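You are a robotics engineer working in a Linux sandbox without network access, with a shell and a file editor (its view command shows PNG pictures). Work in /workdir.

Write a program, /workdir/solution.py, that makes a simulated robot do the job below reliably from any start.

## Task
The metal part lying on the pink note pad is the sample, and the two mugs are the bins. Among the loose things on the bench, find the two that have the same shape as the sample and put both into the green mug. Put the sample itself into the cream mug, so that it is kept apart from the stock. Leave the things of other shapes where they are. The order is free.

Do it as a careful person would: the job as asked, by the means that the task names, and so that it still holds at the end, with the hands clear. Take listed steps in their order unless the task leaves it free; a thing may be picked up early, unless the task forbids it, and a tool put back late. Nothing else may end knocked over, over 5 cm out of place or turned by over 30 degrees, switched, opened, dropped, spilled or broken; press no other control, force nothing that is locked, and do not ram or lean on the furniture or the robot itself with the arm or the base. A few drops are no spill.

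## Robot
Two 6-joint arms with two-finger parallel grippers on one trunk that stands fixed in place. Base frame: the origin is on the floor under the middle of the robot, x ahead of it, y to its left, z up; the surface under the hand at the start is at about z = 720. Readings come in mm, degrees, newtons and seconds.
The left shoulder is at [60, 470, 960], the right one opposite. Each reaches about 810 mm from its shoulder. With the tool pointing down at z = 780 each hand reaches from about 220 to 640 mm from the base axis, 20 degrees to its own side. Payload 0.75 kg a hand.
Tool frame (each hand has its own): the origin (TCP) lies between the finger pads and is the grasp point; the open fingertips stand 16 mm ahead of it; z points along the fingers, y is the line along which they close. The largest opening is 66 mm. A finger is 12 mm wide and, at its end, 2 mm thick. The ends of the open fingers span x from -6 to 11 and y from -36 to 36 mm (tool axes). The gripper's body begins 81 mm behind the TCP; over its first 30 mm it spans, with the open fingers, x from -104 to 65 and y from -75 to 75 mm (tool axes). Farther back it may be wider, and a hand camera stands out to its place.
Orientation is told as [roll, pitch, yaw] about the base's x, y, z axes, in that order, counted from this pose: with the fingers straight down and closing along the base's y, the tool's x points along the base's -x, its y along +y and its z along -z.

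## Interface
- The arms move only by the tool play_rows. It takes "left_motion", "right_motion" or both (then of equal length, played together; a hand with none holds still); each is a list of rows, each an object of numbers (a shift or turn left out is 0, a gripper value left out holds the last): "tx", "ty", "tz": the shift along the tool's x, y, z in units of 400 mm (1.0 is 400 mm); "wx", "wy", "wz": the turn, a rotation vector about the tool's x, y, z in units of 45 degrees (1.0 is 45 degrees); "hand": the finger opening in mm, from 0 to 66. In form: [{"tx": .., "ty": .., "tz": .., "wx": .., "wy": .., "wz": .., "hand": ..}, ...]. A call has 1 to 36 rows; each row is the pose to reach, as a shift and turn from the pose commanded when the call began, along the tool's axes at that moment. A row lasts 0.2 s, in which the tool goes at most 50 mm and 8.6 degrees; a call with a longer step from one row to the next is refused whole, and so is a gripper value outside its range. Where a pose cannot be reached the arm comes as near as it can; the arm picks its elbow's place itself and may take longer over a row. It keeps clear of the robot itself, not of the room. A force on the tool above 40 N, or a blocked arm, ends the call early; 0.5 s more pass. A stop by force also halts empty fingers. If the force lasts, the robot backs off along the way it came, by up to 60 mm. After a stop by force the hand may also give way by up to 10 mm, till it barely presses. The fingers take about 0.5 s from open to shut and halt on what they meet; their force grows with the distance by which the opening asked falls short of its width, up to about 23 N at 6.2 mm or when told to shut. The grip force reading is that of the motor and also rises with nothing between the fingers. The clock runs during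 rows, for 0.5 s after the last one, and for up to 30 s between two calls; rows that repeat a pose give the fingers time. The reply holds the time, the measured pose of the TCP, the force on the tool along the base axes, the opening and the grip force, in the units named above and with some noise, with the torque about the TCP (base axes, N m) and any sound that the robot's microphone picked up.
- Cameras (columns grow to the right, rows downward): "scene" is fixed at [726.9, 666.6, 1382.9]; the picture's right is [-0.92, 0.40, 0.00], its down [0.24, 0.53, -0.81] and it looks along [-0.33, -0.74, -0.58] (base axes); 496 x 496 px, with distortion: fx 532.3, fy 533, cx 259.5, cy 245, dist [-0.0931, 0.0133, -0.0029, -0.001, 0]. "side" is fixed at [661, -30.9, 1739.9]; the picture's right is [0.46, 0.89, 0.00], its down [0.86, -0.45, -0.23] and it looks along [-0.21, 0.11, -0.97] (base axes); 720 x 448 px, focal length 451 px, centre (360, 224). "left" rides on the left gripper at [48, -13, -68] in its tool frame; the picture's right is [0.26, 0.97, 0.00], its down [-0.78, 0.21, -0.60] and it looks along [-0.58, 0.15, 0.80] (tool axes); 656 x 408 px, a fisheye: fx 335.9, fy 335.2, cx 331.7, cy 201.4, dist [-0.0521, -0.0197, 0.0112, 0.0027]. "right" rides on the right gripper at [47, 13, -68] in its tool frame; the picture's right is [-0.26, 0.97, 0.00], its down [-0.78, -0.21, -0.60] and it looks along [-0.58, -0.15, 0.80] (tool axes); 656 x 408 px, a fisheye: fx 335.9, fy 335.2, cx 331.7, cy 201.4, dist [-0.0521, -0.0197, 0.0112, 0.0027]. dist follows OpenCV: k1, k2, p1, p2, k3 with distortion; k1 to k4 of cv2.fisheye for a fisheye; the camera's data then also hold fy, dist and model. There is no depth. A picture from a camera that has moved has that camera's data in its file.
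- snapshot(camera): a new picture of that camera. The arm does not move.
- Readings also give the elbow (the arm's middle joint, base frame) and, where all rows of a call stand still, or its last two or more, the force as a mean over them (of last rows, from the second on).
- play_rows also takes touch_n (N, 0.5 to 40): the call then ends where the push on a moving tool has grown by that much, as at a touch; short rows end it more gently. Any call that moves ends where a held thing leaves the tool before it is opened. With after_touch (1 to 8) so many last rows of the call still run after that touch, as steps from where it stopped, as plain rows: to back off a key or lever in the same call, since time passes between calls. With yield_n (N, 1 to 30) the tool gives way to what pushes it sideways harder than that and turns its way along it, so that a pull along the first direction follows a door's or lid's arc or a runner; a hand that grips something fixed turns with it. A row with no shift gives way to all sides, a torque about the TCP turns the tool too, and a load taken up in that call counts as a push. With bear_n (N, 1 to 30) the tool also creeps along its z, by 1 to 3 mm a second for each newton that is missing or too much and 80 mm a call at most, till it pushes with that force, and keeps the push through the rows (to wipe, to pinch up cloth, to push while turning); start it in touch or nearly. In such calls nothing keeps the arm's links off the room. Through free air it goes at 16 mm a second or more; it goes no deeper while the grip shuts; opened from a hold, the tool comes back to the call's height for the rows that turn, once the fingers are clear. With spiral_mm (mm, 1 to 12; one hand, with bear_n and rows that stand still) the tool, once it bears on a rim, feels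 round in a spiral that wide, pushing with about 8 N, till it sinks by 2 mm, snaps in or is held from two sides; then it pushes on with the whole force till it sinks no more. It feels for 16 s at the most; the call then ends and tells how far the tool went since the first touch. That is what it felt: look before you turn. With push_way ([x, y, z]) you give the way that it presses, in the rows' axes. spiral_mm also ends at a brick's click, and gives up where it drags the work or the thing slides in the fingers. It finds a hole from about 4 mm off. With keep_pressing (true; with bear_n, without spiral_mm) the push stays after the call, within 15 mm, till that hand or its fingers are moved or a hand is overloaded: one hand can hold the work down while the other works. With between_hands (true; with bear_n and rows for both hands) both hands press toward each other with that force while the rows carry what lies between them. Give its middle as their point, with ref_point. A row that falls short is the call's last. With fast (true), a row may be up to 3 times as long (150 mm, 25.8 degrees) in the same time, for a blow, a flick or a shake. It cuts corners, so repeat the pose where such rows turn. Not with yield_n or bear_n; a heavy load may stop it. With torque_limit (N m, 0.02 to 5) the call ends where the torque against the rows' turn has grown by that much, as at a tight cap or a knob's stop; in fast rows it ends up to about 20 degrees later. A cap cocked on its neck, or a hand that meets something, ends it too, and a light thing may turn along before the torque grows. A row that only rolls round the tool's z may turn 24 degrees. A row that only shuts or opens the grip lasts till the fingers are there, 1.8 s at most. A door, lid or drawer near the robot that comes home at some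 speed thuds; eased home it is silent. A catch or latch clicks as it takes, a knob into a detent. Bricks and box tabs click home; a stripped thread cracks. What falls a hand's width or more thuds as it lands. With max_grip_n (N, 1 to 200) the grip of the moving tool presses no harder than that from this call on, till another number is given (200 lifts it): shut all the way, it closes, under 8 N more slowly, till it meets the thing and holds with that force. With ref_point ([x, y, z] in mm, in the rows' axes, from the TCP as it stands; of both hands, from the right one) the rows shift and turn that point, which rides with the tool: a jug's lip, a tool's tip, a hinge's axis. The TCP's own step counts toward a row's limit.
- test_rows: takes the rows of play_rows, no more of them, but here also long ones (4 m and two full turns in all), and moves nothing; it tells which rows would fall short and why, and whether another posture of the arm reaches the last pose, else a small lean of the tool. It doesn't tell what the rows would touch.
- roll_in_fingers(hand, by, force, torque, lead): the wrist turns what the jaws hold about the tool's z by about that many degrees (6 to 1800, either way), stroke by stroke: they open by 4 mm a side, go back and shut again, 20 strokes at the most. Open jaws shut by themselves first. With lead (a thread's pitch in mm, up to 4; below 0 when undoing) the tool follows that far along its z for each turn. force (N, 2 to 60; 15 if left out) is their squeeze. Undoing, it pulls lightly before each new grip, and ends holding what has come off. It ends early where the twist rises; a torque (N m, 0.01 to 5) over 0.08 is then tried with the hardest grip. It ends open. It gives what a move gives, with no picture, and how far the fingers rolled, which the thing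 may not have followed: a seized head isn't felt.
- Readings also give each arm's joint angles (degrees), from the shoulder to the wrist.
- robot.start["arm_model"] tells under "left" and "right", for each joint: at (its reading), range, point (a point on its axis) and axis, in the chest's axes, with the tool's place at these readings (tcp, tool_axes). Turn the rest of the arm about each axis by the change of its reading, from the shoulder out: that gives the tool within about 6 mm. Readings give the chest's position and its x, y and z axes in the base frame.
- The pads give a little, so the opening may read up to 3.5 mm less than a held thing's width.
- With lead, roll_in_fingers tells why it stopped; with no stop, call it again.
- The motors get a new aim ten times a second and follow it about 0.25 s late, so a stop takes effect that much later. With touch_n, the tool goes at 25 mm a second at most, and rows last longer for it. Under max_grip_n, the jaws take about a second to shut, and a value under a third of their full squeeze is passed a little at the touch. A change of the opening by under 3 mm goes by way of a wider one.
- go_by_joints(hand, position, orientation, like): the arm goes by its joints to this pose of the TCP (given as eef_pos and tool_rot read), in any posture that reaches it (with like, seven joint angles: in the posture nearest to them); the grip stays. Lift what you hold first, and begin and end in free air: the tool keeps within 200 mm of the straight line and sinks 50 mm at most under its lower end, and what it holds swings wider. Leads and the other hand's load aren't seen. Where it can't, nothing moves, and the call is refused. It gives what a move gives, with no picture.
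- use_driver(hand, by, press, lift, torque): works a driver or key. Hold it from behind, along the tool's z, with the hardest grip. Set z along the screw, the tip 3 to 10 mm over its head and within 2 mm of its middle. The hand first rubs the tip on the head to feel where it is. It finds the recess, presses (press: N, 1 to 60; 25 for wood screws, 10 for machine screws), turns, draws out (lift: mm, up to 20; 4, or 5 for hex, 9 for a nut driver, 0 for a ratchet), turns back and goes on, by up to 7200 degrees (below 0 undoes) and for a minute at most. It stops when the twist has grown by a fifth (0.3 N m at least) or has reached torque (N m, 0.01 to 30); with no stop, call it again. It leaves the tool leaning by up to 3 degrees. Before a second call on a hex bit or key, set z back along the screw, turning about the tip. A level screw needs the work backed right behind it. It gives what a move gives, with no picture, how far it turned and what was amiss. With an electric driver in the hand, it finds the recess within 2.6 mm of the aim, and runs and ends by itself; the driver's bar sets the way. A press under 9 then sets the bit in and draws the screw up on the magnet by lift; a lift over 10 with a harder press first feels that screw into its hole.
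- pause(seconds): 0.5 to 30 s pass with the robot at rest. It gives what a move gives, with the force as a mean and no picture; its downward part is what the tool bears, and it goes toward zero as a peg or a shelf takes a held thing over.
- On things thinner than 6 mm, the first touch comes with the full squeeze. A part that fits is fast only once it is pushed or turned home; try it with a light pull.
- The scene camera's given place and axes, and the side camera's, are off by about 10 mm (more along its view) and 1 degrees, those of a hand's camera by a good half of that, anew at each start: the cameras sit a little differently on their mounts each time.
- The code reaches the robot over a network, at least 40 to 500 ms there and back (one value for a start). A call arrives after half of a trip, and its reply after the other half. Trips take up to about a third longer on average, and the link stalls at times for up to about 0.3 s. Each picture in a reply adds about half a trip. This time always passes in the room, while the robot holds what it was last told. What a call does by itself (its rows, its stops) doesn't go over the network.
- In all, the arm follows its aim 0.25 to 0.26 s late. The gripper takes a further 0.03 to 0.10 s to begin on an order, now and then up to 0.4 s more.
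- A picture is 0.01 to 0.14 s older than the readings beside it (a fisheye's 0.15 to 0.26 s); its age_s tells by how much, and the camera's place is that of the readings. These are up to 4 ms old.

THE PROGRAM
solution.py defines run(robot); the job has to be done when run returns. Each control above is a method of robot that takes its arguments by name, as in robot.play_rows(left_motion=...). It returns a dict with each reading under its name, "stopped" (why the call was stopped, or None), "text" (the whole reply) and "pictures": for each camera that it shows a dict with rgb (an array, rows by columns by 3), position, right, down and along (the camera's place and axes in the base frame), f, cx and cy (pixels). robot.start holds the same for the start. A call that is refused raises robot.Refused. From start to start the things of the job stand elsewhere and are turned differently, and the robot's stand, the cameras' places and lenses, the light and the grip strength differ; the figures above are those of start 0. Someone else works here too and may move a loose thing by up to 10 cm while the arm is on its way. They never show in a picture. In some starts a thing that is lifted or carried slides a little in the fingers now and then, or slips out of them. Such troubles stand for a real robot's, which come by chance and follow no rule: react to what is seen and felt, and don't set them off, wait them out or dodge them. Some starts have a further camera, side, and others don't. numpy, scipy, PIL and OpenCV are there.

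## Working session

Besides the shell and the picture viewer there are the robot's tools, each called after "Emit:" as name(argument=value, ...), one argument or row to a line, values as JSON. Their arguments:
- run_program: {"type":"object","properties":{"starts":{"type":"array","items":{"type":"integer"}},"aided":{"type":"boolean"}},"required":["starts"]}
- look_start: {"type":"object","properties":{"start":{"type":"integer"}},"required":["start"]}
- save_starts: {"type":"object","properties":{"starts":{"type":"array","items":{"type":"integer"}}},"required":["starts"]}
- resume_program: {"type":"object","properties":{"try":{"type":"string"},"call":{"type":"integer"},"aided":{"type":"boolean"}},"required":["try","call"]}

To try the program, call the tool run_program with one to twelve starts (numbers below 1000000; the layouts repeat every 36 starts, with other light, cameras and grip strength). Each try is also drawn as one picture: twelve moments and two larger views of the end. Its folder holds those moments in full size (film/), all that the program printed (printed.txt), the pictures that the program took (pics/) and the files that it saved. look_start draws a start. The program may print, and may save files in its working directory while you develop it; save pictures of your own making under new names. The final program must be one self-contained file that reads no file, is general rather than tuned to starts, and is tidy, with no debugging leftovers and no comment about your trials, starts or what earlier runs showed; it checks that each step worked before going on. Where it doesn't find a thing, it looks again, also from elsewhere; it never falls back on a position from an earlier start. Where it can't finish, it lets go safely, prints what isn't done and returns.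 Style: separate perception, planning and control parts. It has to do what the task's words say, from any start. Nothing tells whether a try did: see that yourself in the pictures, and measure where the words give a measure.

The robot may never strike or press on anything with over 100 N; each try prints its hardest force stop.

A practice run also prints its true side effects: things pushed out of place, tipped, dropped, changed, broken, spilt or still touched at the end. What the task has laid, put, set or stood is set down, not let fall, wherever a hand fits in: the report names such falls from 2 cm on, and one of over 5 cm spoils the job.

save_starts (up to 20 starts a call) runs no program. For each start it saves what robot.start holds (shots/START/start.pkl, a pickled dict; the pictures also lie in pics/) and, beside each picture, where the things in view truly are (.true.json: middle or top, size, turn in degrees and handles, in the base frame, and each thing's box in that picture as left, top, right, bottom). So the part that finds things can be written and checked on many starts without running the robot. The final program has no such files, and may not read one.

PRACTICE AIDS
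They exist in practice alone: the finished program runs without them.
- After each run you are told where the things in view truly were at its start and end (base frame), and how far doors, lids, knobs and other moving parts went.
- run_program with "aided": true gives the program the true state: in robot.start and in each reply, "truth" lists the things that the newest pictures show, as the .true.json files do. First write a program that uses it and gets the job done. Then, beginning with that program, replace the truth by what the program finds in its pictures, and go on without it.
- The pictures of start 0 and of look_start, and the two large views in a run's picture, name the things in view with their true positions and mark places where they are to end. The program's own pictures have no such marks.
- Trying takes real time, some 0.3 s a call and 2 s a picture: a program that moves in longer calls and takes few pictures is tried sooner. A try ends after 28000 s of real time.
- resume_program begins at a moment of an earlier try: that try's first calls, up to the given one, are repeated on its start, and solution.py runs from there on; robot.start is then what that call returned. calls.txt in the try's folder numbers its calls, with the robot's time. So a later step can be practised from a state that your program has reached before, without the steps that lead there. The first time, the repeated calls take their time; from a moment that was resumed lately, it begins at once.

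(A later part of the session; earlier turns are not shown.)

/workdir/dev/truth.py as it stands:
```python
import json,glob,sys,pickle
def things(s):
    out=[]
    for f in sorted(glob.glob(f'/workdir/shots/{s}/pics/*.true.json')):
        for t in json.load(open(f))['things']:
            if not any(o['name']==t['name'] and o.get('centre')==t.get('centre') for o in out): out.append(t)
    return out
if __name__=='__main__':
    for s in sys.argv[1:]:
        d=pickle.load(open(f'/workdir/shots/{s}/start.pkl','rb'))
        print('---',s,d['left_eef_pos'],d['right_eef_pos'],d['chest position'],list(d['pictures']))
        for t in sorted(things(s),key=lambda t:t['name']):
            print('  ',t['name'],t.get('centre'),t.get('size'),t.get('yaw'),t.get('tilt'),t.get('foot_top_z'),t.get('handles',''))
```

```bash
cd /workdir; python3 dev/truth.py $(seq 20 39) | grep -v "cable\|usb\|room key\|pencil\|marker\|drawer"; cat > dev/mont.py <<'E'
import sys,cv2,numpy as np
def mont(files,out,cols,scale=1.0,gamma=1.0):
    ims=[cv2.imread(f) if isinstance(f,str) else f for f in files]
    ims=[i for i in ims if i is not None]
    h=max(i.shape[0] for i in ims);w=max(i.shape[1] for i in ims)
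    rows=(len(ims)+cols-1)//cols
    M=np.zeros((rows*h,cols*w,3),np.uint8)
    for k,i in enumerate(ims):
        if i.ndim==2: i=np.dstack([i]*3)
        M[k//cols*h:k//cols*h+i.shape[0],k%cols*w:k%cols*w+i.shape[1]]=i
    if scale!=1: M=cv2.resize(M,None,fx=scale,fy=scale,interpolation=cv2.INTER_AREA if scale<1 else cv2.INTER_CUBIC)
    if gamma!=1: M=(255*(M/255.)**gamma).astype(np.uint8)
    cv2.imwrite(out,M)
if __name__=='__main__':
    mont(sys.argv[4:],sys.argv[1],int(sys.argv[2]),float(sys.argv[3]))
E
python3 dev/mont.py dev/m1.png 3 1 shots/{1,2,3,4,5,6,7,8,9}/pics/000_side.png;python3 dev/mont.py dev/m2.png 3 1 shots/{1,2,3,4,5,6,7,8,9}/pics/000_right.png
```

```text
--- 20 [373.4, 188.1, 1001.0] [316.7, -157.5, 1037.0] [-0.0, -0.1, 959.9] ['scene', 'right', 'left', 'side']
   mug [548.0, 81.0, 767.0] [116.0, 78.0, 95.0] -127.0 0 [720.0, 815.0] [[516.0, 38.0, 775.0]]
   mug [607.0, -137.0, 767.0] [116.0, 78.0, 95.0] -122.0 0 [720.0, 815.0] [[578.0, -183.0, 775.0]]
   sticky notes [445.0, -220.0, 725.0] [76.0, 76.0, 10.0] -90.0 0 [720.0, 730.0] 
   teaspoon [367.0, 190.0, 727.0] [140.0, 29.0, 14.0] 157.0 0 [720.0, 734.0] [[385.0, 182.0, 727.0]]
   teaspoon [268.0, -29.0, 727.0] [140.0, 29.0, 14.0] 71.0 0 [720.0, 734.0] [[262.0, -47.0, 727.0]]
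   teaspoon [445.0, -220.0, 736.0] [140.0, 29.0, 14.0] -90.0 1 [727.0, 744.0] [[445.0, -201.0, 735.0]]
--- 21 [363.1, 206.9, 1001.2] [342.3, -90.6, 1024.7] [-0.1, -0.0, 960.2] ['scene', 'right', 'left', 'side']
   mug [466.0, 227.0, 767.0] [116.0, 78.0, 95.0] 112.0 0 [720.0, 815.0] [[446.0, 276.0, 775.0]]
   mug [473.0, -2.0, 767.0] [116.0, 78.0, 95.0] 78.0 0 [720.0, 815.0] [[484.0, 50.0, 775.0]]
   sticky notes [395.0, -170.0, 725.0] [76.0, 76.0, 10.0] -90.0 0 [720.0, 730.0] 
   teaspoon [232.0, 235.0, 727.0] [140.0, 29.0, 14.0] 19.0 0 [720.0, 734.0] [[214.0, 229.0, 727.0]]
   teaspoon [368.0, -6.0, 727.0] [140.0, 29.0, 14.0] -86.0 0 [720.0, 734.0] [[366.0, 13.0, 727.0]]
   teaspoon [395.0, -170.0, 736.0] [140.0, 29.0, 14.0] -90.0 1 [727.0, 744.0] [[395.0, -151.0, 735.0]]
--- 22 [265.5, 117.3, 1081.1] [313.0, -166.7, 1101.3] [-0.0, 0.2, 959.9] ['scene', 'right', 'left', 'side']
   mug [485.0, 137.0, 767.0] [116.0, 78.0, 95.0] 30.0 0 [720.0, 815.0] [[531.0, 163.0, 775.0]]
   mug [589.0, -107.0, 767.0] [116.0, 78.0, 95.0] 35.0 0 [720.0, 815.0] [[632.0, -76.0, 775.0]]
   sticky notes [395.0, -220.0, 725.0] [76.0, 76.0, 10.0] -90.0 0 [720.0, 730.0] 
   teaspoon [235.0, 167.0, 727.0] [140.0, 29.0, 14.0] 8.0 0 [720.0, 734.0] [[216.0, 164.0, 727.0]]
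   teaspoon [255.0, -59.0, 727.0] [140.0, 29.0, 14.0] -1.0 0 [720.0, 734.0] [[236.0, -59.0, 727.0]]
   teaspoon [395.0, -220.0, 736.0] [140.0, 29.0, 14.0] -90.0 1 [727.0, 744.0] [[395.0, -201.0, 735.0]]
--- 23 [344.0, 239.0, 1084.7] [353.7, -18.5, 998.9] [0.1, 0.2, 959.9] ['scene', 'right', 'left', 'side']
   mug [453.0, 321.0, 767.0] [116.0, 78.0, 95.0] -125.0 0 [720.0, 815.0] [[422.0, 277.0, 775.0]]
   mug [483.0, 100.0, 767.0] [116.0, 78.0, 95.0] 109.0 0 [720.0, 815.0] [[465.0, 150.0, 775.0]]
   sticky notes [395.0, -120.0, 725.0] [76.0, 76.0, 10.0] -90.0 0 [720.0, 730.0] 
   teaspoon [292.0, 271.0, 727.0] [140.0, 29.0, 14.0] 175.0 0 [720.0, 734.0] [[311.0, 269.0, 727.0]]
   teaspoon [342.0, 55.0, 727.0] [140.0, 29.0, 14.0] -4.0 0 [720.0, 734.0] [[323.0, 56.0, 727.0]]
   teaspoon [395.0, -120.0, 736.0] [140.0, 29.0, 14.0] -90.0 1 [727.0, 744.0] [[395.0, -101.0, 735.0]]
--- 24 [378.8, 177.8, 1000.1] [317.6, -157.5, 1094.3] [0.1, -0.1, 959.9] ['scene', 'right', 'left', 'side']
   mug [512.0, 188.0, 767.0] [116.0, 78.0, 95.0] 152.0 0 [720.0, 815.0] [[465.0, 213.0, 775.0]]
   mug [604.0, -86.0, 767.0] [116.0, 78.0, 95.0] 167.0 0 [720.0, 815.0] [[551.0, -75.0, 775.0]]
   sticky notes [445.0, -220.0, 725.0] [76.0, 76.0, 10.0] -90.0 0 [720.0, 730.0] 
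   teaspoon [285.0, 189.0, 727.0] [140.0, 29.0, 14.0] 8.0 0 [720.0, 734.0] [[266.0, 186.0, 727.0]]
   teaspoon [247.0, 2.0, 727.0] [140.0, 29.0, 14.0] -76.0 0 [720.0, 734.0] [[242.0, 21.0, 727.0]]
   teaspoon [445.0, -220.0, 736.0] [140.0, 29.0, 14.0] -90.0 1 [727.0, 744.0] [[445.0, -201.0, 735.0]]
--- 25 [320.0, 152.7, 1034.5] [332.6, -120.4, 1000.7] [0.1, 0.1, 960.0] ['scene', 'right', 'left', 'side']
   mug [499.0, 160.0, 767.0] [116.0, 78.0, 95.0] 129.0 0 [720.0, 815.0] [[465.0, 201.0, 775.0]]
   mug [551.0, -23.0, 767.0] [116.0, 78.0, 95.0] -102.0 0 [720.0, 815.0] [[540.0, -75.0, 775.0]]
   sticky notes [395.0, -170.0, 725.0] [76.0, 76.0, 10.0] -90.0 0 [720.0, 730.0] 
   teaspoon [328.0, 258.0, 727.0] [140.0, 29.0, 14.0] 6.0 0 [720.0, 734.0] [[309.0, 256.0, 727.0]]
   teaspoon [303.0, -17.0, 727.0] [140.0, 29.0, 14.0] -157.0 0 [720.0, 734.0] [[321.0, -9.0, 727.0]]
   teaspoon [395.0, -170.0, 736.0] [140.0, 29.0, 14.0] -90.0 1 [727.0, 744.0] [[395.0, -151.0, 735.0]]
--- 26 [310.3, 171.6, 1112.8] [336.0, -111.7, 1038.2] [0.1, 0.0, 960.0] ['scene', 'right', 'left', 'side']
   mug [544.0, 211.0, 767.0] [116.0, 78.0, 95.0] -107.0 0 [720.0, 815.0] [[529.0, 159.0, 775.0]]
   mug [584.0, -33.0, 767.0] [116.0, 78.0, 95.0] 74.0 0 [720.0, 815.0] [[599.0, 19.0, 775.0]]
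   sticky notes [445.0, -170.0, 725.0] [76.0, 76.0, 10.0] -90.0 0 [720.0, 730.0] 
   teaspoon [315.0, 226.0, 727.0] [140.0, 29.0, 14.0] -32.0 0 [720.0, 734.0] [[299.0, 236.0, 727.0]]
   teaspoon [280.0, 42.0, 727.0] [140.0, 29.0, 14.0] -165.0 0 [720.0, 734.0] [[299.0, 47.0, 727.0]]
   teaspoon [445.0, -170.0, 736.0] [140.0, 29.0, 14.0] -90.0 1 [727.0, 744.0] [[445.0, -151.0, 735.0]]
--- 27 [345.0, 237.6, 1068.9] [282.3, -63.3, 1051.8] [-0.1, -0.0, 960.1] ['scene', 'right', 'left', 'side']
   mug [502.0, 139.0, 767.0] [116.0, 78.0, 95.0] -83.0 0 [720.0, 815.0] [[508.0, 86.0, 775.0]]
   mug [551.0, -62.0, 767.0] [116.0, 78.0, 95.0] 148.0 0 [720.0, 815.0] [[506.0, -34.0, 775.0]]
   sticky notes [395.0, -120.0, 725.0] [76.0, 76.0, 10.0] -90.0 0 [720.0, 730.0] 
   teaspoon [315.0, 268.0, 727.0] [140.0, 29.0, 14.0] 4.0 0 [720.0, 734.0] [[296.0, 266.0, 727.0]]
   teaspoon [238.0, 47.0, 727.0] [140.0, 29.0, 14.0] -55.0 0 [720.0, 734.0] [[227.0, 63.0, 727.0]]
   teaspoon [395.0, -120.0, 736.0] [140.0, 29.0, 14.0] -90.0 1 [727.0, 744.0] [[395.0, -101.0, 735.0]]
--- 28 [392.2, 242.9, 1043.6] [337.0, -107.0, 1000.2] [-0.0, -0.0, 960.0] ['scene', 'right', 'left', 'side']
   mug [489.0, 122.0, 767.0] [116.0, 78.0, 95.0] -7.0 0 [720.0, 815.0] [[542.0, 115.0, 775.0]]
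   mug [430.0, 20.0, 767.0] [116.0, 78.0, 95.0] 179.0 0 [720.0, 815.0] [[377.0, 21.0, 775.0]]
   sticky notes [395.0, -170.0, 725.0] [76.0, 76.0, 10.0] -90.0 0 [720.0, 730.0] 
   teaspoon [424.0, 245.0, 727.0] [140.0, 29.0, 14.0] -39.0 0 [720.0, 734.0] [[409.0, 257.0, 727.0]]
   teaspoon [244.0, 38.0, 727.0] [140.0, 29.0, 14.0] -107.0 0 [720.0, 734.0] [[250.0, 57.0, 727.0]]
   teaspoon [395.0, -170.0, 736.0] [140.0, 29.0, 14.0] -90.0 1 [727.0, 744.0] [[395.0, -151.0, 735.0]]
--- 29 [338.8, 104.2, 1025.3] [308.8, -172.9, 1074.9] [0.0, -0.0, 960.0] ['scene', 'right', 'left', 'side']
   mug [560.0, 120.0, 767.0] [116.0, 78.0, 95.0] -26.0 0 [720.0, 815.0] [[608.0, 96.0, 775.0]]
   mug [700.0, -164.0, 767.0] [116.0, 78.0, 95.0] 116.0 0 [720.0, 815.0] [[677.0, -116.0, 775.0]]
   sticky notes [495.0, -270.0, 725.0] [76.0, 76.0, 10.0] -90.0 0 [720.0, 730.0] 
   teaspoon [288.0, 141.0, 727.0] [140.0, 29.0, 14.0] -163.0 0 [720.0, 734.0] [[307.0, 147.0, 727.0]]
   teaspoon [339.0, -106.0, 727.0] [140.0, 29.0, 14.0] -108.0 0 [720.0, 734.0] [[345.0, -88.0, 727.0]]
   teaspoon [495.0, -270.0, 736.0] [140.0, 29.0, 14.0] -90.0 1 [727.0, 744.0] [[495.0, -251.0, 735.0]]
--- 30 [341.3, 94.3, 1000.2] [314.0, -164.7, 1080.8] [0.1, -0.0, 959.8] ['scene', 'right', 'left', 'side']
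   mug [525.0, 163.0, 767.0] [116.0, 78.0, 95.0] -135.0 0 [720.0, 815.0] [[488.0, 125.0, 775.0]]
   mug [581.0, -169.0, 767.0] [116.0, 78.0, 95.0] 18.0 0 [720.0, 815.0] [[632.0, -153.0, 775.0]]
   sticky notes [445.0, -220.0, 725.0] [76.0, 76.0, 10.0] -90.0 0 [720.0, 730.0] 
   teaspoon [322.0, 203.0, 727.0] [140.0, 29.0, 14.0] 176.0 0 [720.0, 734.0] [[341.0, 202.0, 727.0]]
   teaspoon [281.0, -41.0, 727.0] [140.0, 29.0, 14.0] -148.0 0 [720.0, 734.0] [[297.0, -31.0, 727.0]]
   teaspoon [445.0, -220.0, 736.0] [140.0, 29.0, 14.0] -90.0 1 [727.0, 744.0] [[445.0, -201.0, 735.0]]
--- 31 [364.6, 205.2, 1042.0] [281.4, -70.1, 1061.1] [-0.0, -0.0, 960.0] ['scene', 'right', 'left', 'side']
   mug [545.0, 206.0, 767.0] [116.0, 78.0, 95.0] 33.0 0 [720.0, 815.0] [[590.0, 235.0, 775.0]]
   mug [597.0, -20.0, 767.0] [116.0, 78.0, 95.0] -27.0 0 [720.0, 815.0] [[645.0, -45.0, 775.0]]
   sticky notes [445.0, -120.0, 725.0] [76.0, 76.0, 10.0] -90.0 0 [720.0, 730.0] 
   teaspoon [333.0, 300.0, 727.0] [140.0, 29.0, 14.0] 175.0 0 [720.0, 734.0] [[352.0, 298.0, 727.0]]
   teaspoon [362.0, 36.0, 727.0] [140.0, 29.0, 14.0] -11.0 0 [720.0, 734.0] [[343.0, 40.0, 727.0]]
   teaspoon [445.0, -120.0, 736.0] [140.0, 29.0, 14.0] -90.0 1 [727.0, 744.0] [[445.0, -101.0, 735.0]]
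--- 32 [267.3, 113.6, 1086.3] [308.1, -175.3, 1091.0] [-0.0, 0.1, 960.1] ['scene', 'right', 'left', 'side']
   mug [536.0, 122.0, 767.0] [116.0, 78.0, 95.0] 84.0 0 [720.0, 815.0] [[542.0, 175.0, 775.0]]
   mug [607.0, -90.0, 767.0] [116.0, 78.0, 95.0] 131.0 0 [720.0, 815.0] [[572.0, -49.0, 775.0]]
   sticky notes [445.0, -220.0, 725.0] [76.0, 76.0, 10.0] -90.0 0 [720.0, 730.0] 
   teaspoon [448.0, 172.0, 727.0] [140.0, 29.0, 14.0] 89.0 0 [720.0, 734.0] [[448.0, 153.0, 727.0]]
   teaspoon [273.0, -32.0, 727.0] [140.0, 29.0, 14.0] 100.0 0 [720.0, 734.0] [[276.0, -51.0, 727.0]]
   teaspoon [445.0, -220.0, 736.0] [140.0, 29.0, 14.0] -90.0 1 [727.0, 744.0] [[445.0, -201.0, 735.0]]
--- 33 [324.9, 139.7, 1000.4] [328.2, -131.9, 1036.2] [0.1, 0.1, 959.8] ['scene', 'right', 'left', 'side']
   mug [449.0, 89.0, 767.0] [116.0, 78.0, 95.0] 167.0 0 [720.0, 815.0] [[396.0, 101.0, 775.0]]
   mug [574.0, -152.0, 767.0] [116.0, 78.0, 95.0] -157.0 0 [720.0, 815.0] [[525.0, -173.0, 775.0]]
   sticky notes [395.0, -220.0, 725.0] [76.0, 76.0, 10.0] -90.0 0 [720.0, 730.0] 
   teaspoon [322.0, 209.0, 727.0] [140.0, 29.0, 14.0] 7.0 0 [720.0, 734.0] [[303.0, 207.0, 727.0]]
   teaspoon [397.0, -47.0, 727.0] [140.0, 29.0, 14.0] 7.0 0 [720.0, 734.0] [[378.0, -50.0, 727.0]]
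   teaspoon [395.0, -220.0, 736.0] [140.0, 29.0, 14.0] -90.0 1 [727.0, 744.0] [[395.0, -201.0, 735.0]]
--- 34 [336.3, 111.6, 1047.7] [326.1, -136.6, 1001.0] [-0.1, 0.1, 959.9] ['scene', 'right', 'left', 'side']
   mug [403.0, -16.0, 767.0] [116.0, 78.0, 95.0] -3.0 0 [720.0, 815.0] [[456.0, -19.0, 775.0]]
   mug [560.0, -68.0, 767.0] [116.0, 78.0, 95.0] 85.0 0 [720.0, 815.0] [[564.0, -15.0, 775.0]]
   sticky notes [395.0, -220.0, 725.0] [76.0, 76.0, 10.0] -90.0 0 [720.0, 730.0] 
   teaspoon [386.0, 218.0, 727.0] [140.0, 29.0, 14.0] -176.0 0 [720.0, 734.0] [[405.0, 219.0, 727.0]]
   teaspoon [203.0, 31.0, 727.0] [140.0, 29.0, 14.0] 0.0 0 [720.0, 734.0] [[184.0, 31.0, 727.0]]
   teaspoon [395.0, -220.0, 736.0] [140.0, 29.0, 14.0] -90.0 1 [727.0, 744.0] [[395.0, -201.0, 735.0]]
--- 35 [278.0, 83.3, 1071.0] [282.7, -213.8, 1130.3] [0.0, 0.1, 960.0] ['scene', 'right', 'left', 'side']
   mug [599.0, 26.0, 767.0] [116.0, 78.0, 95.0] 1.0 0 [720.0, 815.0] [[652.0, 28.0, 775.0]]
   mug [687.0, -184.0, 767.0] [116.0, 78.0, 95.0] 135.0 0 [720.0, 815.0] [[649.0, -147.0, 775.0]]
   teaspoon [285.0, 160.0, 727.0] [140.0, 29.0, 14.0] -81.0 0 [720.0, 734.0] [[282.0, 179.0, 727.0]]
   teaspoon [315.0, -66.0, 727.0] [140.0, 29.0, 14.0] 141.0 0 [720.0, 734.0] [[330.0, -78.0, 727.0]]
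   teaspoon [495.0, -270.0, 736.0] [140.0, 29.0, 14.0] -90.0 1 [727.0, 744.0] [[495.0, -251.0, 735.0]]
--- 36 [326.8, 136.3, 1000.7] [339.3, -99.7, 1000.2] [-0.1, 0.2, 959.9] ['scene', 'right', 'left', 'side']
   mug [612.0, 229.0, 767.0] [116.0, 78.0, 95.0] -75.0 0 [720.0, 815.0] [[626.0, 177.0, 775.0]]
   mug [652.0, -118.0, 767.0] [116.0, 78.0, 95.0] 48.0 0 [720.0, 815.0] [[688.0, -78.0, 775.0]]
   sticky notes [495.0, -170.0, 725.0] [76.0, 76.0, 10.0] -90.0 0 [720.0, 730.0] 
   teaspoon [462.0, 207.0, 727.0] [140.0, 29.0, 14.0] 1.0 0 [720.0, 734.0] [[443.0, 206.0, 727.0]]
   teaspoon [316.0, -15.0, 727.0] [140.0, 29.0, 14.0] -150.0 0 [720.0, 734.0] [[333.0, -5.0, 727.0]]
   teaspoon [495.0, -170.0, 736.0] [140.0, 29.0, 14.0] -90.0 1 [727.0, 744.0] [[495.0, -151.0, 735.0]]
--- 37 [315.5, 160.6, 1082.2] [317.6, -157.0, 1033.9] [-0.1, 0.0, 960.1] ['scene', 'right', 'left', 'side']
   mug [547.0, 196.0, 767.0] [116.0, 78.0, 95.0] -169.0 0 [720.0, 815.0] [[495.0, 185.0, 775.0]]
   mug [632.0, -131.0, 767.0] [116.0, 78.0, 95.0] 11.0 0 [720.0, 815.0] [[684.0, -121.0, 775.0]]
   sticky notes [495.0, -170.0, 725.0] [76.0, 76.0, 10.0] -90.0 0 [720.0, 730.0] 
   teaspoon [319.0, 224.0, 727.0] [140.0, 29.0, 14.0] -179.0 0 [720.0, 734.0] [[338.0, 224.0, 727.0]]
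   teaspoon [281.0, -8.0, 727.0] [140.0, 29.0, 14.0] 9.0 0 [720.0, 734.0] [[262.0, -11.0, 727.0]]
   teaspoon [495.0, -170.0, 736.0] [140.0, 29.0, 14.0] -90.0 1 [727.0, 744.0] [[495.0, -151.0, 735.0]]
--- 38 [294.4, 197.8, 1107.1] [335.9, -111.8, 999.5] [-0.1, 0.0, 960.1] ['scene', 'right', 'left', 'side']
   mug [438.0, 264.0, 767.0] [116.0, 78.0, 95.0] 81.0 0 [720.0, 815.0] [[446.0, 317.0, 775.0]]
   mug [537.0, -116.0, 767.0] [116.0, 78.0, 95.0] 45.0 0 [720.0, 815.0] [[574.0, -78.0, 775.0]]
   sticky notes [395.0, -170.0, 725.0] [76.0, 76.0, 10.0] -90.0 0 [720.0, 730.0] 
   teaspoon [279.0, 206.0, 727.0] [140.0, 29.0, 14.0] 178.0 0 [720.0, 734.0] [[298.0, 205.0, 727.0]]
   teaspoon [218.0, 79.0, 727.0] [140.0, 29.0, 14.0] 6.0 0 [720.0, 734.0] [[199.0, 77.0, 727.0]]
   teaspoon [395.0, -170.0, 736.0] [140.0, 29.0, 14.0] -90.0 1 [727.0, 744.0] [[395.0, -151.0, 735.0]]
--- 39 [337.5, 106.7, 1000.6] [316.3, -159.5, 1064.2] [0.0, -0.1, 960.2] ['scene', 'right', 'left', 'side']
   mug [507.0, 96.0, 767.0] [116.0, 78.0, 95.0] 68.0 0 [720.0, 815.0] [[527.0, 145.0, 775.0]]
   mug [511.0, -98.0, 767.0] [116.0, 78.0, 95.0] 35.0 0 [720.0, 815.0] [[554.0, -67.0, 775.0]]
   sticky notes [395.0, -220.0, 725.0] [76.0, 76.0, 10.0] -90.0 0 [720.0, 730.0] 
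   teaspoon [319.0, 167.0, 727.0] [140.0, 29.0, 14.0] -20.0 0 [720.0, 734.0] [[301.0, 174.0, 727.0]]
   teaspoon [315.0, -87.0, 727.0] [140.0, 29.0, 14.0] 168.0 0 [720.0, 734.0] [[334.0, -91.0, 727.0]]
   teaspoon [395.0, -220.0, 736.0] [140.0, 29.0, 14.0] -90.0 1 [727.0, 744.0] [[395.0, -201.0, 735.0]]
```

View /workdir/dev/m1.png

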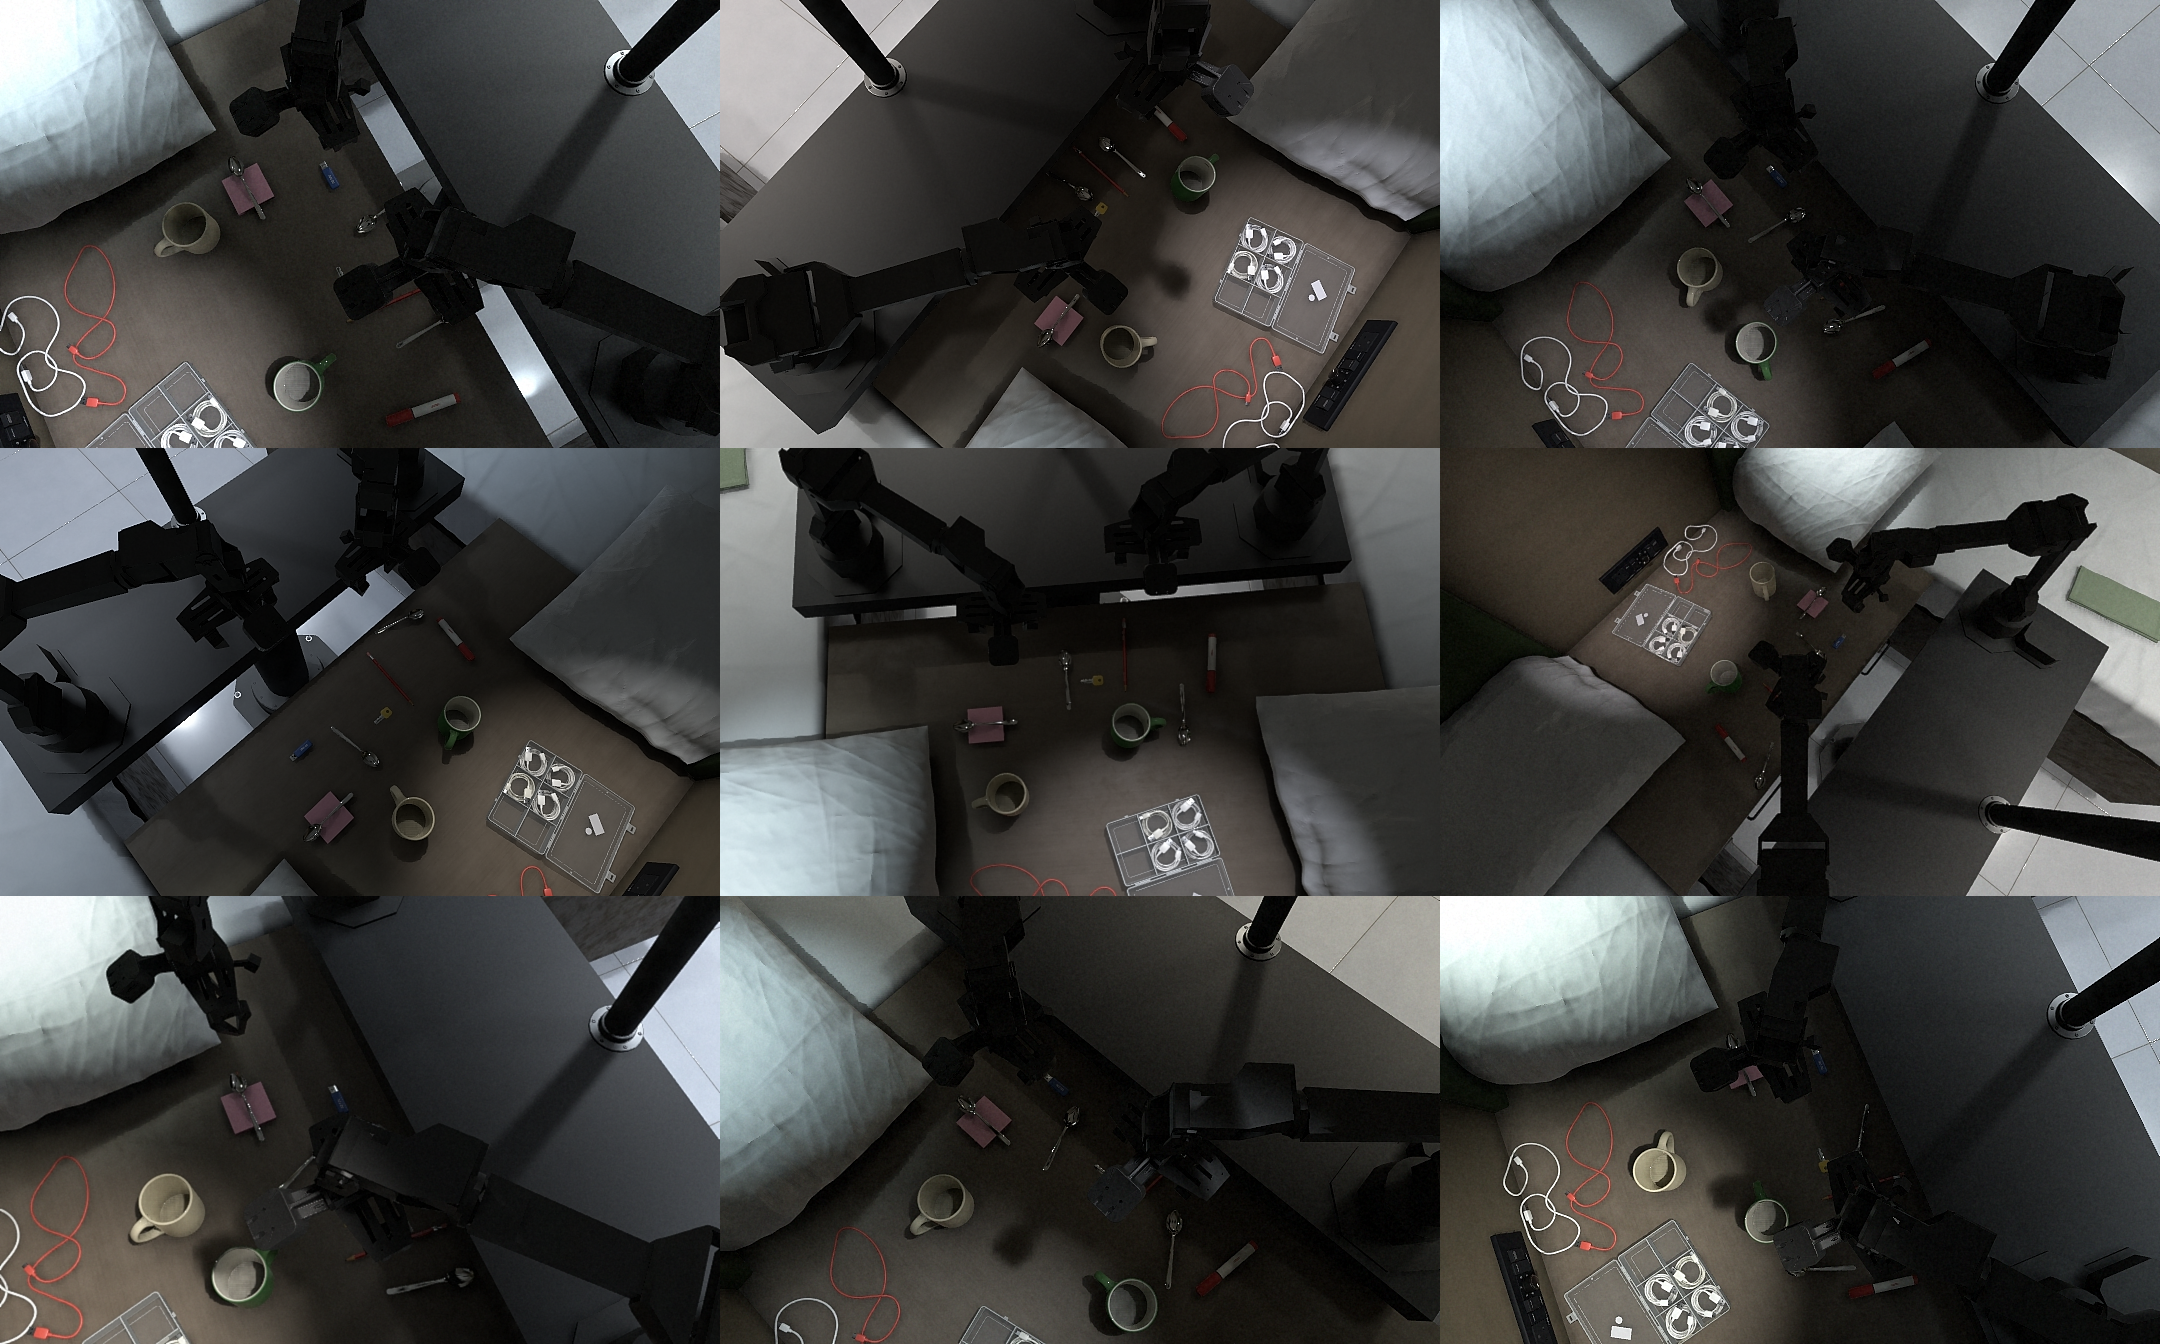

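View /workdir/dev/m2.png

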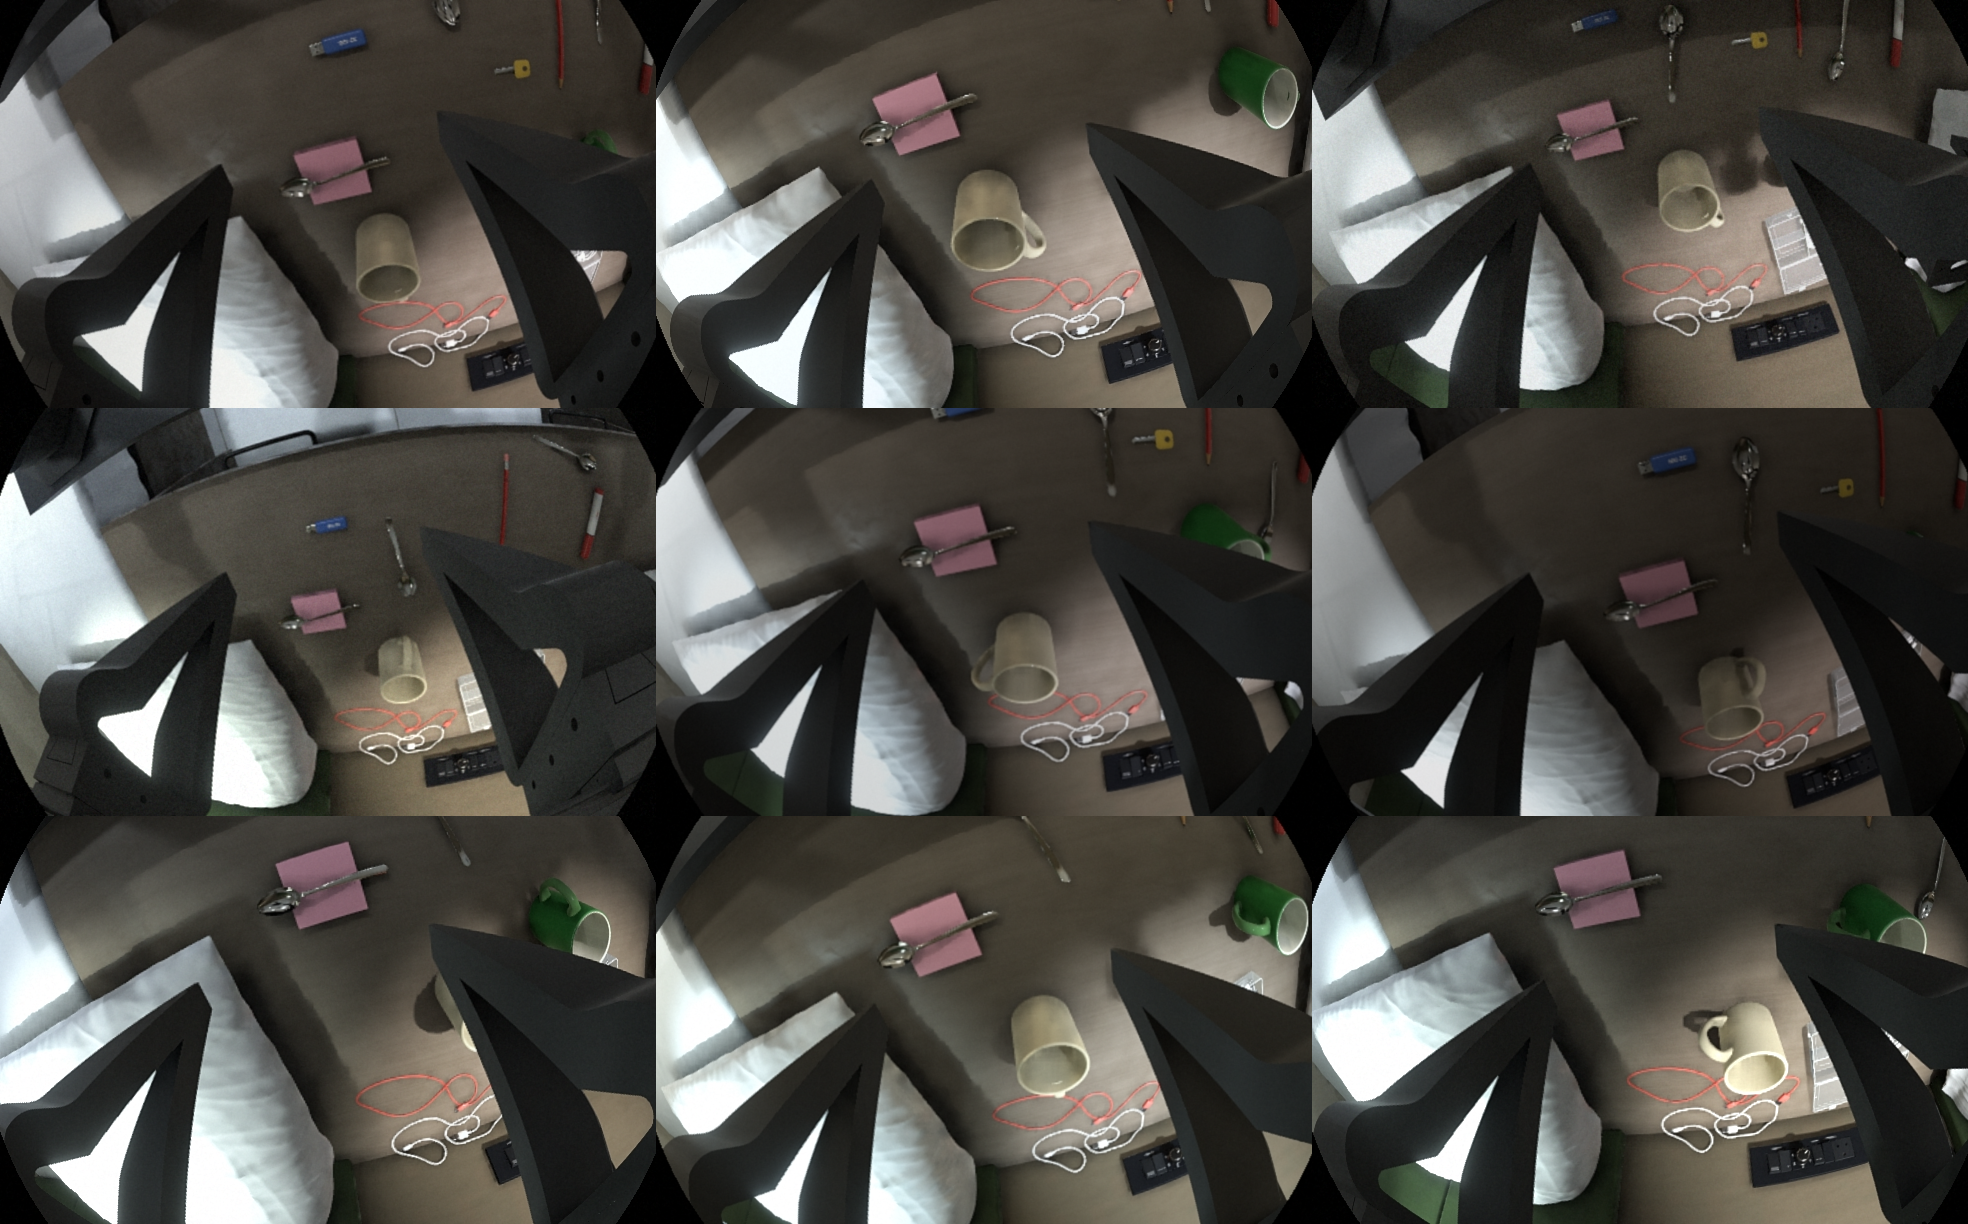

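```bash
cd /workdir; cat > dev/cam.py <<'E'
import numpy as np, json, pickle
from scipy.spatial.transform import Rotation as Ro
from scipy.optimize import least_squares
def camRt(p):
    R=np.array([p['right'],p['down'],p['along']],float).T
    u,_,v=np.linalg.svd(R); return u@v,np.array(p['position'],float)
def proj_c(p,X):
    f=p['f'];fy=p.get('fy',f)
    if p.get('model')=='fisheye':
        r=np.hypot(X[...,0],X[...,1])+1e-12; th=np.arctan2(r,X[...,2]);k=p['dist']
        td=th*(1+k[0]*th**2+k[1]*th**4+k[2]*th**6+k[3]*th**8)
        x=X[...,0]/r*td;y=X[...,1]/r*td
    else:
        x=X[...,0]/X[...,2];y=X[...,1]/X[...,2]
        if 'dist' in p:
            k1,k2,p1,p2,k3=p['dist'];r2=x*x+y*y;g=1+k1*r2+k2*r2**2+k3*r2**3
            x,y=x*g+2*p1*x*y+p2*(r2+2*x*x),y*g+p1*(r2+2*y*y)+2*p2*x*y
    return np.stack([f*x+p['cx'],fy*y+p['cy']],-1)
def proj(p,P,R=None,t=None):
    if R is None: R,t=camRt(p)
    return proj_c(p,(np.asarray(P,float)-t)@R)
def corners(t):
    s=np.array(t['size'])/2;y=np.radians(t['yaw'])
    C=np.array([[a,b,c] for a in(-1,1) for b in(-1,1) for c in(-1,1)])*s
    c=np.array(t['centre'],float); c[2]=np.mean(t['foot_top_z'])
    return C@Ro.from_rotvec([0,0,y]).as_matrix().T+c
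def truepose(p,things,W,H):
    R0,t0=camRt(p)
    th=[t for t in things if t.get('size') and t.get('tilt',9)<=1 and 'box' in t]
    def res(x):
        R=Ro.from_rotvec(x[:3]).as_matrix()@R0;t=t0+x[3:]
        r=[]
        for o in th:
            u=proj(p,corners(o),R,t);b=np.r_[u.min(0),u.max(0)];B=np.array(o['box'])
            ok=(B>0)&(B<np.array([W,H,W,H])-1)
            if ok.all(): r+=list(b-B)
        return np.r_[r,x[3:]/50,x[:3]]
    s=least_squares(res,np.zeros(6),loss='soft_l1',x_scale=[.01]*3+[3]*3)
    return Ro.from_rotvec(s.x[:3]).as_matrix()@R0,t0+s.x[3:],s.x,np.sqrt(np.mean(s.fun[:-6]**2)),len(s.fun)-6
if __name__=='__main__':
    np.set_printoptions(precision=1,suppress=True,linewidth=200)
    for c in ['left','right','scene']:
      for s in range(20):
        d=pickle.load(open(f'/workdir/shots/{s}/start.pkl','rb'));p=d['pictures'][c]
        H,W=p['rgb'].shape[:2]
        R,t,x,e,n=truepose(p,json.load(open(f'/workdir/shots/{s}/pics/000_{c}.true.json'))['things'],W,H)
        ex=''
        if c!='scene':
            R0,t0=camRt(p);tcp=np.array(d[c+'_eef_pos']); ex=t+R@R0.T@(tcp-t0)-tcp
        print(c,s,(W,H),p['f'],p['cx'],p['cy'],'rot',np.degrees(x[:3]),'pos',x[3:],'rms %.2f'%e,n,'tcp',ex, p['position'] if c=='scene' else '')
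E
python3 dev/cam.py; python3 dev/mont.py dev/m1.png 4 1 shots/{1,2,3,4,5,6,7,34}/pics/000_scene.png
```

```text
left 0 (656, 408) 335.9 331.7 201.4 rot [ 0.2 -3.1  0.7] pos [ -8.5 -12.4  -3.8] rms 5.61 24 tcp [ -5.1 -11.6  -1.2] 
left 1 (656, 408) 335.9 331.7 201.4 rot [-1.3 -1.6  0.1] pos [-22.   -3.4  -7.3] rms 5.11 32 tcp [-20.2  -4.8  -6.2] 
left 2 (656, 408) 335.9 331.7 201.4 rot [  4.4 -25.1   5.5] pos [-181.6  -55.   -81.9] rms 15.55 24 tcp [-159.1  -45.   -54.9] 
left 3 (656, 408) 335.9 331.7 201.4 rot [18.5 -0.   4.8] pos [  8.5 -94.3  69.2] rms 13.48 8 tcp [  6.4 -69.5  77.6] 
left 4 (656, 408) 335.9 331.7 201.4 rot [ 0.4 -0.2  3.3] pos [  2.2 -25.3  18.5] rms 4.96 32 tcp [  1.6 -22.3  18.8] 
left 5 (656, 408) 335.9 331.7 201.4 rot [ 0.4 -3.3 -0.3] pos [-28.3  -2.7 -14.5] rms 4.86 32 tcp [-24.3  -2.5 -11.5] 
left 6 (656, 408) 335.9 331.7 201.4 rot [ 0.3 -1.1  0.1] pos [-18.6  -2.8   3.1] rms 13.89 36 tcp [-17.4  -2.3   4.1] 
left 7 (656, 408) 335.9 331.7 201.4 rot [-0.2  0.2  2.9] pos [-29.5 -22.6   7.7] rms 9.49 20 tcp [-30.4 -20.5   7.5] 
left 8 (656, 408) 335.9 331.7 201.4 rot [ 0.6 -9.4 -2.7] pos [-63.6  -5.6 -41. ] rms 10.20 24 tcp [-52.5  -7.4 -32.3] 
left 9 (656, 408) 335.9 331.7 201.4 rot [-0.3 -3.6  0. ] pos [-45.2 -20.7   0.8] rms 14.38 28 tcp [-41.1 -21.    3.8] 
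left 10 (656, 408) 335.9 331.7 201.4 rot [-0.5 -2.1 -0.6] pos [-22.9  -4.6  -7.8] rms 9.71 36 tcp [-20.3  -5.8  -6.1] 
left 11 (656, 408) 335.9 331.7 201.4 rot [ 4.8 -5.5  1.1] pos [-48.3 -21.1  -4.1] rms 7.66 28 tcp [-42.4 -14.7   2. ] 
left 12 (656, 408) 335.9 331.7 201.4 rot [  5.1 -21.6   1.3] pos [-119.5   -8.7  -67.8] rms 24.58 16 tcp [-98.2  -2.3 -44.9] 
left 13 (656, 408) 335.9 331.7 201.4 rot [  7.1 -10.3   7.5] pos [-34.2 -36.2 -33.4] rms 11.46 20 tcp [-25.8 -21.7 -21.4] 
left 14 (656, 408) 335.9 331.7 201.4 rot [-1.5 -4.4  2.3] pos [-17.3 -15.2 -10.7] rms 14.12 40 tcp [-12.9 -14.9  -7.3] 
left 15 (656, 408) 335.9 331.7 201.4 rot [-1.9  0.8  6. ] pos [-19.  -11.1   2.4] rms 12.29 40 tcp [-21.4  -8.3   1.2] 
left 16 (656, 408) 335.9 331.7 201.4 rot [ 4.7 -7.6 -2.7] pos [-63.9 -28.2  -2.3] rms 19.50 28 tcp [-54.7 -25.3   5.8] 
left 17 (656, 408) 335.9 331.7 201.4 rot [ 1.5 -4.   2.3] pos [-24.4 -17.5  -8.9] rms 13.39 32 tcp [-20.5 -13.7  -5. ] 
left 18 (656, 408) 335.9 331.7 201.4 rot [  9.  -20.    1.4] pos [-139.2  -69.8  -39. ] rms 29.62 16 tcp [-120.1  -59.5  -16. ] 
left 19 (656, 408) 335.9 331.7 201.4 rot [19.7 17.7 11.3] pos [ 106.7 -210.9  106.8] rms 14.64 12 tcp [  79.4 -180.2  106.2] 
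right 0 (656, 408) 335.9 331.7 201.4 rot [-0.8 -4.7 -0.5] pos [-29.9  22.6   4. ] rms 5.75 24 tcp [-24.6  21.3   8.3] 
right 1 (656, 408) 335.9 331.7 201.4 rot [-1.5 -4.2 -2.3] pos [-22.6   5.8   1.6] rms 16.39 24 tcp [-18.3   2.    5.7] 
right 2 (656, 408) 335.9 331.7 201.4 rot [-0.1 -7.7 -3.7] pos [-57.9  30.6  -3.3] rms 6.88 16 tcp [-50.2  27.2   3.7] 
right 3 (656, 408) 335.9 331.7 201.4 rot [ 1.8 -9.   0.9] pos [-60.4  -6.8 -17.9] rms 6.73 24 tcp [-50.1  -4.  -10. ] 
right 4 (656, 408) 335.9 331.7 201.4 rot [-3.6 -0.5  0.8] pos [-5.1 19.3 21.5] rms 6.34 28 tcp [-4.4 15.8 22.9] 
right 5 (656, 408) 335.9 331.7 201.4 rot [-5.  -6.8 -1.8] pos [-21.2  21.8 -15.4] rms 10.97 24 tcp [-14.   14.7  -8. ] 
right 6 (656, 408) 335.9 331.7 201.4 rot [ 0.9  1.9 -2.5] pos [12.6 -6.1 -0.8] rms 19.24 28 tcp [ 9.7 -7.  -2.6] 
right 7 (656, 408) 335.9 331.7 201.4 rot [-10.9 -20.8  -3.5] pos [-125.8  103.5  -54.7] rms 17.10 16 tcp [-106.6   89.2  -29.5] 
right 8 (656, 408) 335.9 331.7 201.4 rot [ -5.  -10.1  -9.6] pos [-57.5  71.4 -35.9] rms 6.22 12 tcp [-49.9  57.3 -25. ] 
right 9 (656, 408) 335.9 331.7 201.4 rot [-4.8 -0.5  0.4] pos [19.7 11.7  9.6] rms 9.30 16 tcp [20.5  6.4 11.4] 
right 10 (656, 408) 335.9 331.7 201.4 rot [ 5.6 -5.4 -1.2] pos [-46.9 -26.1  -3.8] rms 15.57 24 tcp [-40.8 -20.7  -0. ] 
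right 11 (656, 408) 335.9 331.7 201.4 rot [-0.5 -4.7  0.7] pos [-30.4  -1.4 -21.6] rms 8.14 24 tcp [-24.8  -1.4 -17.4] 
right 12 (656, 408) 335.9 331.7 201.4 rot [-4.8  6.6 -4.1] pos [40.9 26.4 16.4] rms 4.63 8 tcp [31.5 17.5 13. ] 
right 13 (656, 408) 335.9 331.7 201.4 rot [-9.6 -8.  -3.2] pos [-36.8  65.7 -20.7] rms 6.16 16 tcp [-29.   52.2 -10.3] 
right 14 (656, 408) 335.9 331.7 201.4 rot [-4.1 -4.3  1.5] pos [ -7.3   2.1 -11.8] rms 10.87 24 tcp [-1.9 -1.4 -7.1] 
right 15 (656, 408) 335.9 331.7 201.4 rot [-3.   7.  -0.9] pos [29.9 24.  16.1] rms 10.75 24 tcp [21.  19.6 11.6] 
right 16 (656, 408) 335.9 331.7 201.4 rot [ 2.3  1.6 -6.9] pos [-5.8 13.3 12. ] rms 6.09 24 tcp [-9.4 10.7 10.2] 
right 17 (656, 408) 335.9 331.7 201.4 rot [-3.7  0.4  1.4] pos [ 7.4 25.   3.8] rms 5.80 24 tcp [ 7.3 21.8  4.4] 
right 18 (656, 408) 335.9 331.7 201.4 rot [0.2 0.3 0.8] pos [7.2 4.6 2.7] rms 9.91 24 tcp [7.1 5.5 2.5] 
right 19 (656, 408) 335.9 331.7 201.4 rot [ 2.3 -0.8  2.3] pos [-24.    9.1  -1.1] rms 11.60 20 tcp [-22.6  13.7  -0.9] 
scene 0 (496, 496) 532.3 259.5 245.0 rot [ 2.5  2.6 -1.7] pos [47.   1.9 58.9] rms 7.01 40 tcp  [ 726.9  666.6 1382.9]
scene 1 (496, 496) 510.0 259.5 245.0 rot [-2.   3.2  0. ] pos [50.3 11.6 25.9] rms 4.10 40 tcp  [ 715.1 -521.9 1474.6]
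scene 2 (496, 496) 479.4 259.5 245.0 rot [-0.3  1.2  0.7] pos [  1.9 -14.7  19.8] rms 5.15 40 tcp  [ 488.6  565.1 1561.7]
scene 3 (496, 496) 620.9 259.5 245.0 rot [-2.5  3.2 -0.9] pos [45.5 -7.9 69.4] rms 4.53 40 tcp  [ 366.3 -962.2 1561.3]
scene 4 (496, 496) 414.1 259.5 245.0 rot [ 2.7  0.6 -0.7] pos [ 18.8 -10.8  15.1] rms 4.87 36 tcp  [ 775.9  413.  1566.5]
scene 5 (496, 496) 499.7 259.5 245.0 rot [-2.3  2.6  0. ] pos [51.7 10.8 22.4] rms 4.66 40 tcp  [ 565.8 -487.7 1587.9]
scene 6 (496, 496) 436.0 259.5 245.0 rot [ 0.2 -1.2  0.1] pos [-12.3  -7.9  24.3] rms 4.71 40 tcp  [ 899.9  201.8 1652.6]
scene 7 (496, 496) 476.3 259.5 245.0 rot [-3.4 -2.8  1.7] pos [-16.7  69.6  92.1] rms 5.56 40 tcp  [ 732.1 -241.2 1612.6]
scene 8 (496, 496) 480.0 259.5 245.0 rot [-1.   1.4  1.4] pos [34.  13.4 35.3] rms 5.23 40 tcp  [ 585.9 -576.8 1377.5]
scene 9 (496, 496) 490.5 259.5 245.0 rot [-1.5  0.2  0.5] pos [ 4.  13.4 38.2] rms 5.94 40 tcp  [ 720.  -434.3 1486.9]
scene 10 (496, 496) 508.2 259.5 245.0 rot [ 3.7 -0.9 -1.2] pos [  8.6 -42.1  75.2] rms 5.98 40 tcp  [ 742.1  474.2 1512. ]
scene 11 (496, 496) 487.7 259.5 245.0 rot [ 1.2  1.  -0.3] pos [22.9 -0.  27.8] rms 4.40 40 tcp  [ 410.4  627.6 1394.1]
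scene 12 (496, 496) 546.4 259.5 245.0 rot [-2.6 -1.4  1.6] pos [-15.5  50.9  26.1] rms 7.64 40 tcp  [ 811.8 -143.9 1580.3]
scene 13 (496, 496) 436.2 259.5 245.0 rot [ 4.7  1.5 -1.6] pos [ 34.1 -46.8  98.7] rms 5.20 40 tcp  [ 522.1  610.3 1574.4]
scene 14 (496, 496) 511.4 259.5 245.0 rot [ 1.3  1.  -1. ] pos [ 37.1 -28.1  13.9] rms 7.81 40 tcp  [ 915.2  404.4 1439.7]
scene 15 (496, 496) 485.2 259.5 245.0 rot [0.5 1.  0.4] pos [13.3 -0.4 53.9] rms 5.45 40 tcp  [ 497.2  509.7 1515.4]
scene 16 (496, 496) 540.3 259.5 245.0 rot [-1.8 -0.9  0.6] pos [ 6.5 42.8 34.1] rms 5.09 40 tcp  [ 575.7 -503.2 1575.6]
scene 17 (496, 496) 432.0 259.5 245.0 rot [0.2 2.3 0.1] pos [ 26.8   8.  -18.9] rms 5.38 40 tcp  [ 714.4  486.4 1445.1]
scene 18 (496, 496) 464.9 259.5 245.0 rot [-3.4 -2.6  2.1] pos [-15.6  47.9  61.9] rms 5.11 40 tcp  [ 633.1 -319.8 1587. ]
scene 19 (496, 496) 434.8 259.5 245.0 rot [-1.9  0.9  0.6] pos [20.8 31.7 24.6] rms 3.22 40 tcp  [ 759.8 -262.9 1506.8]
```

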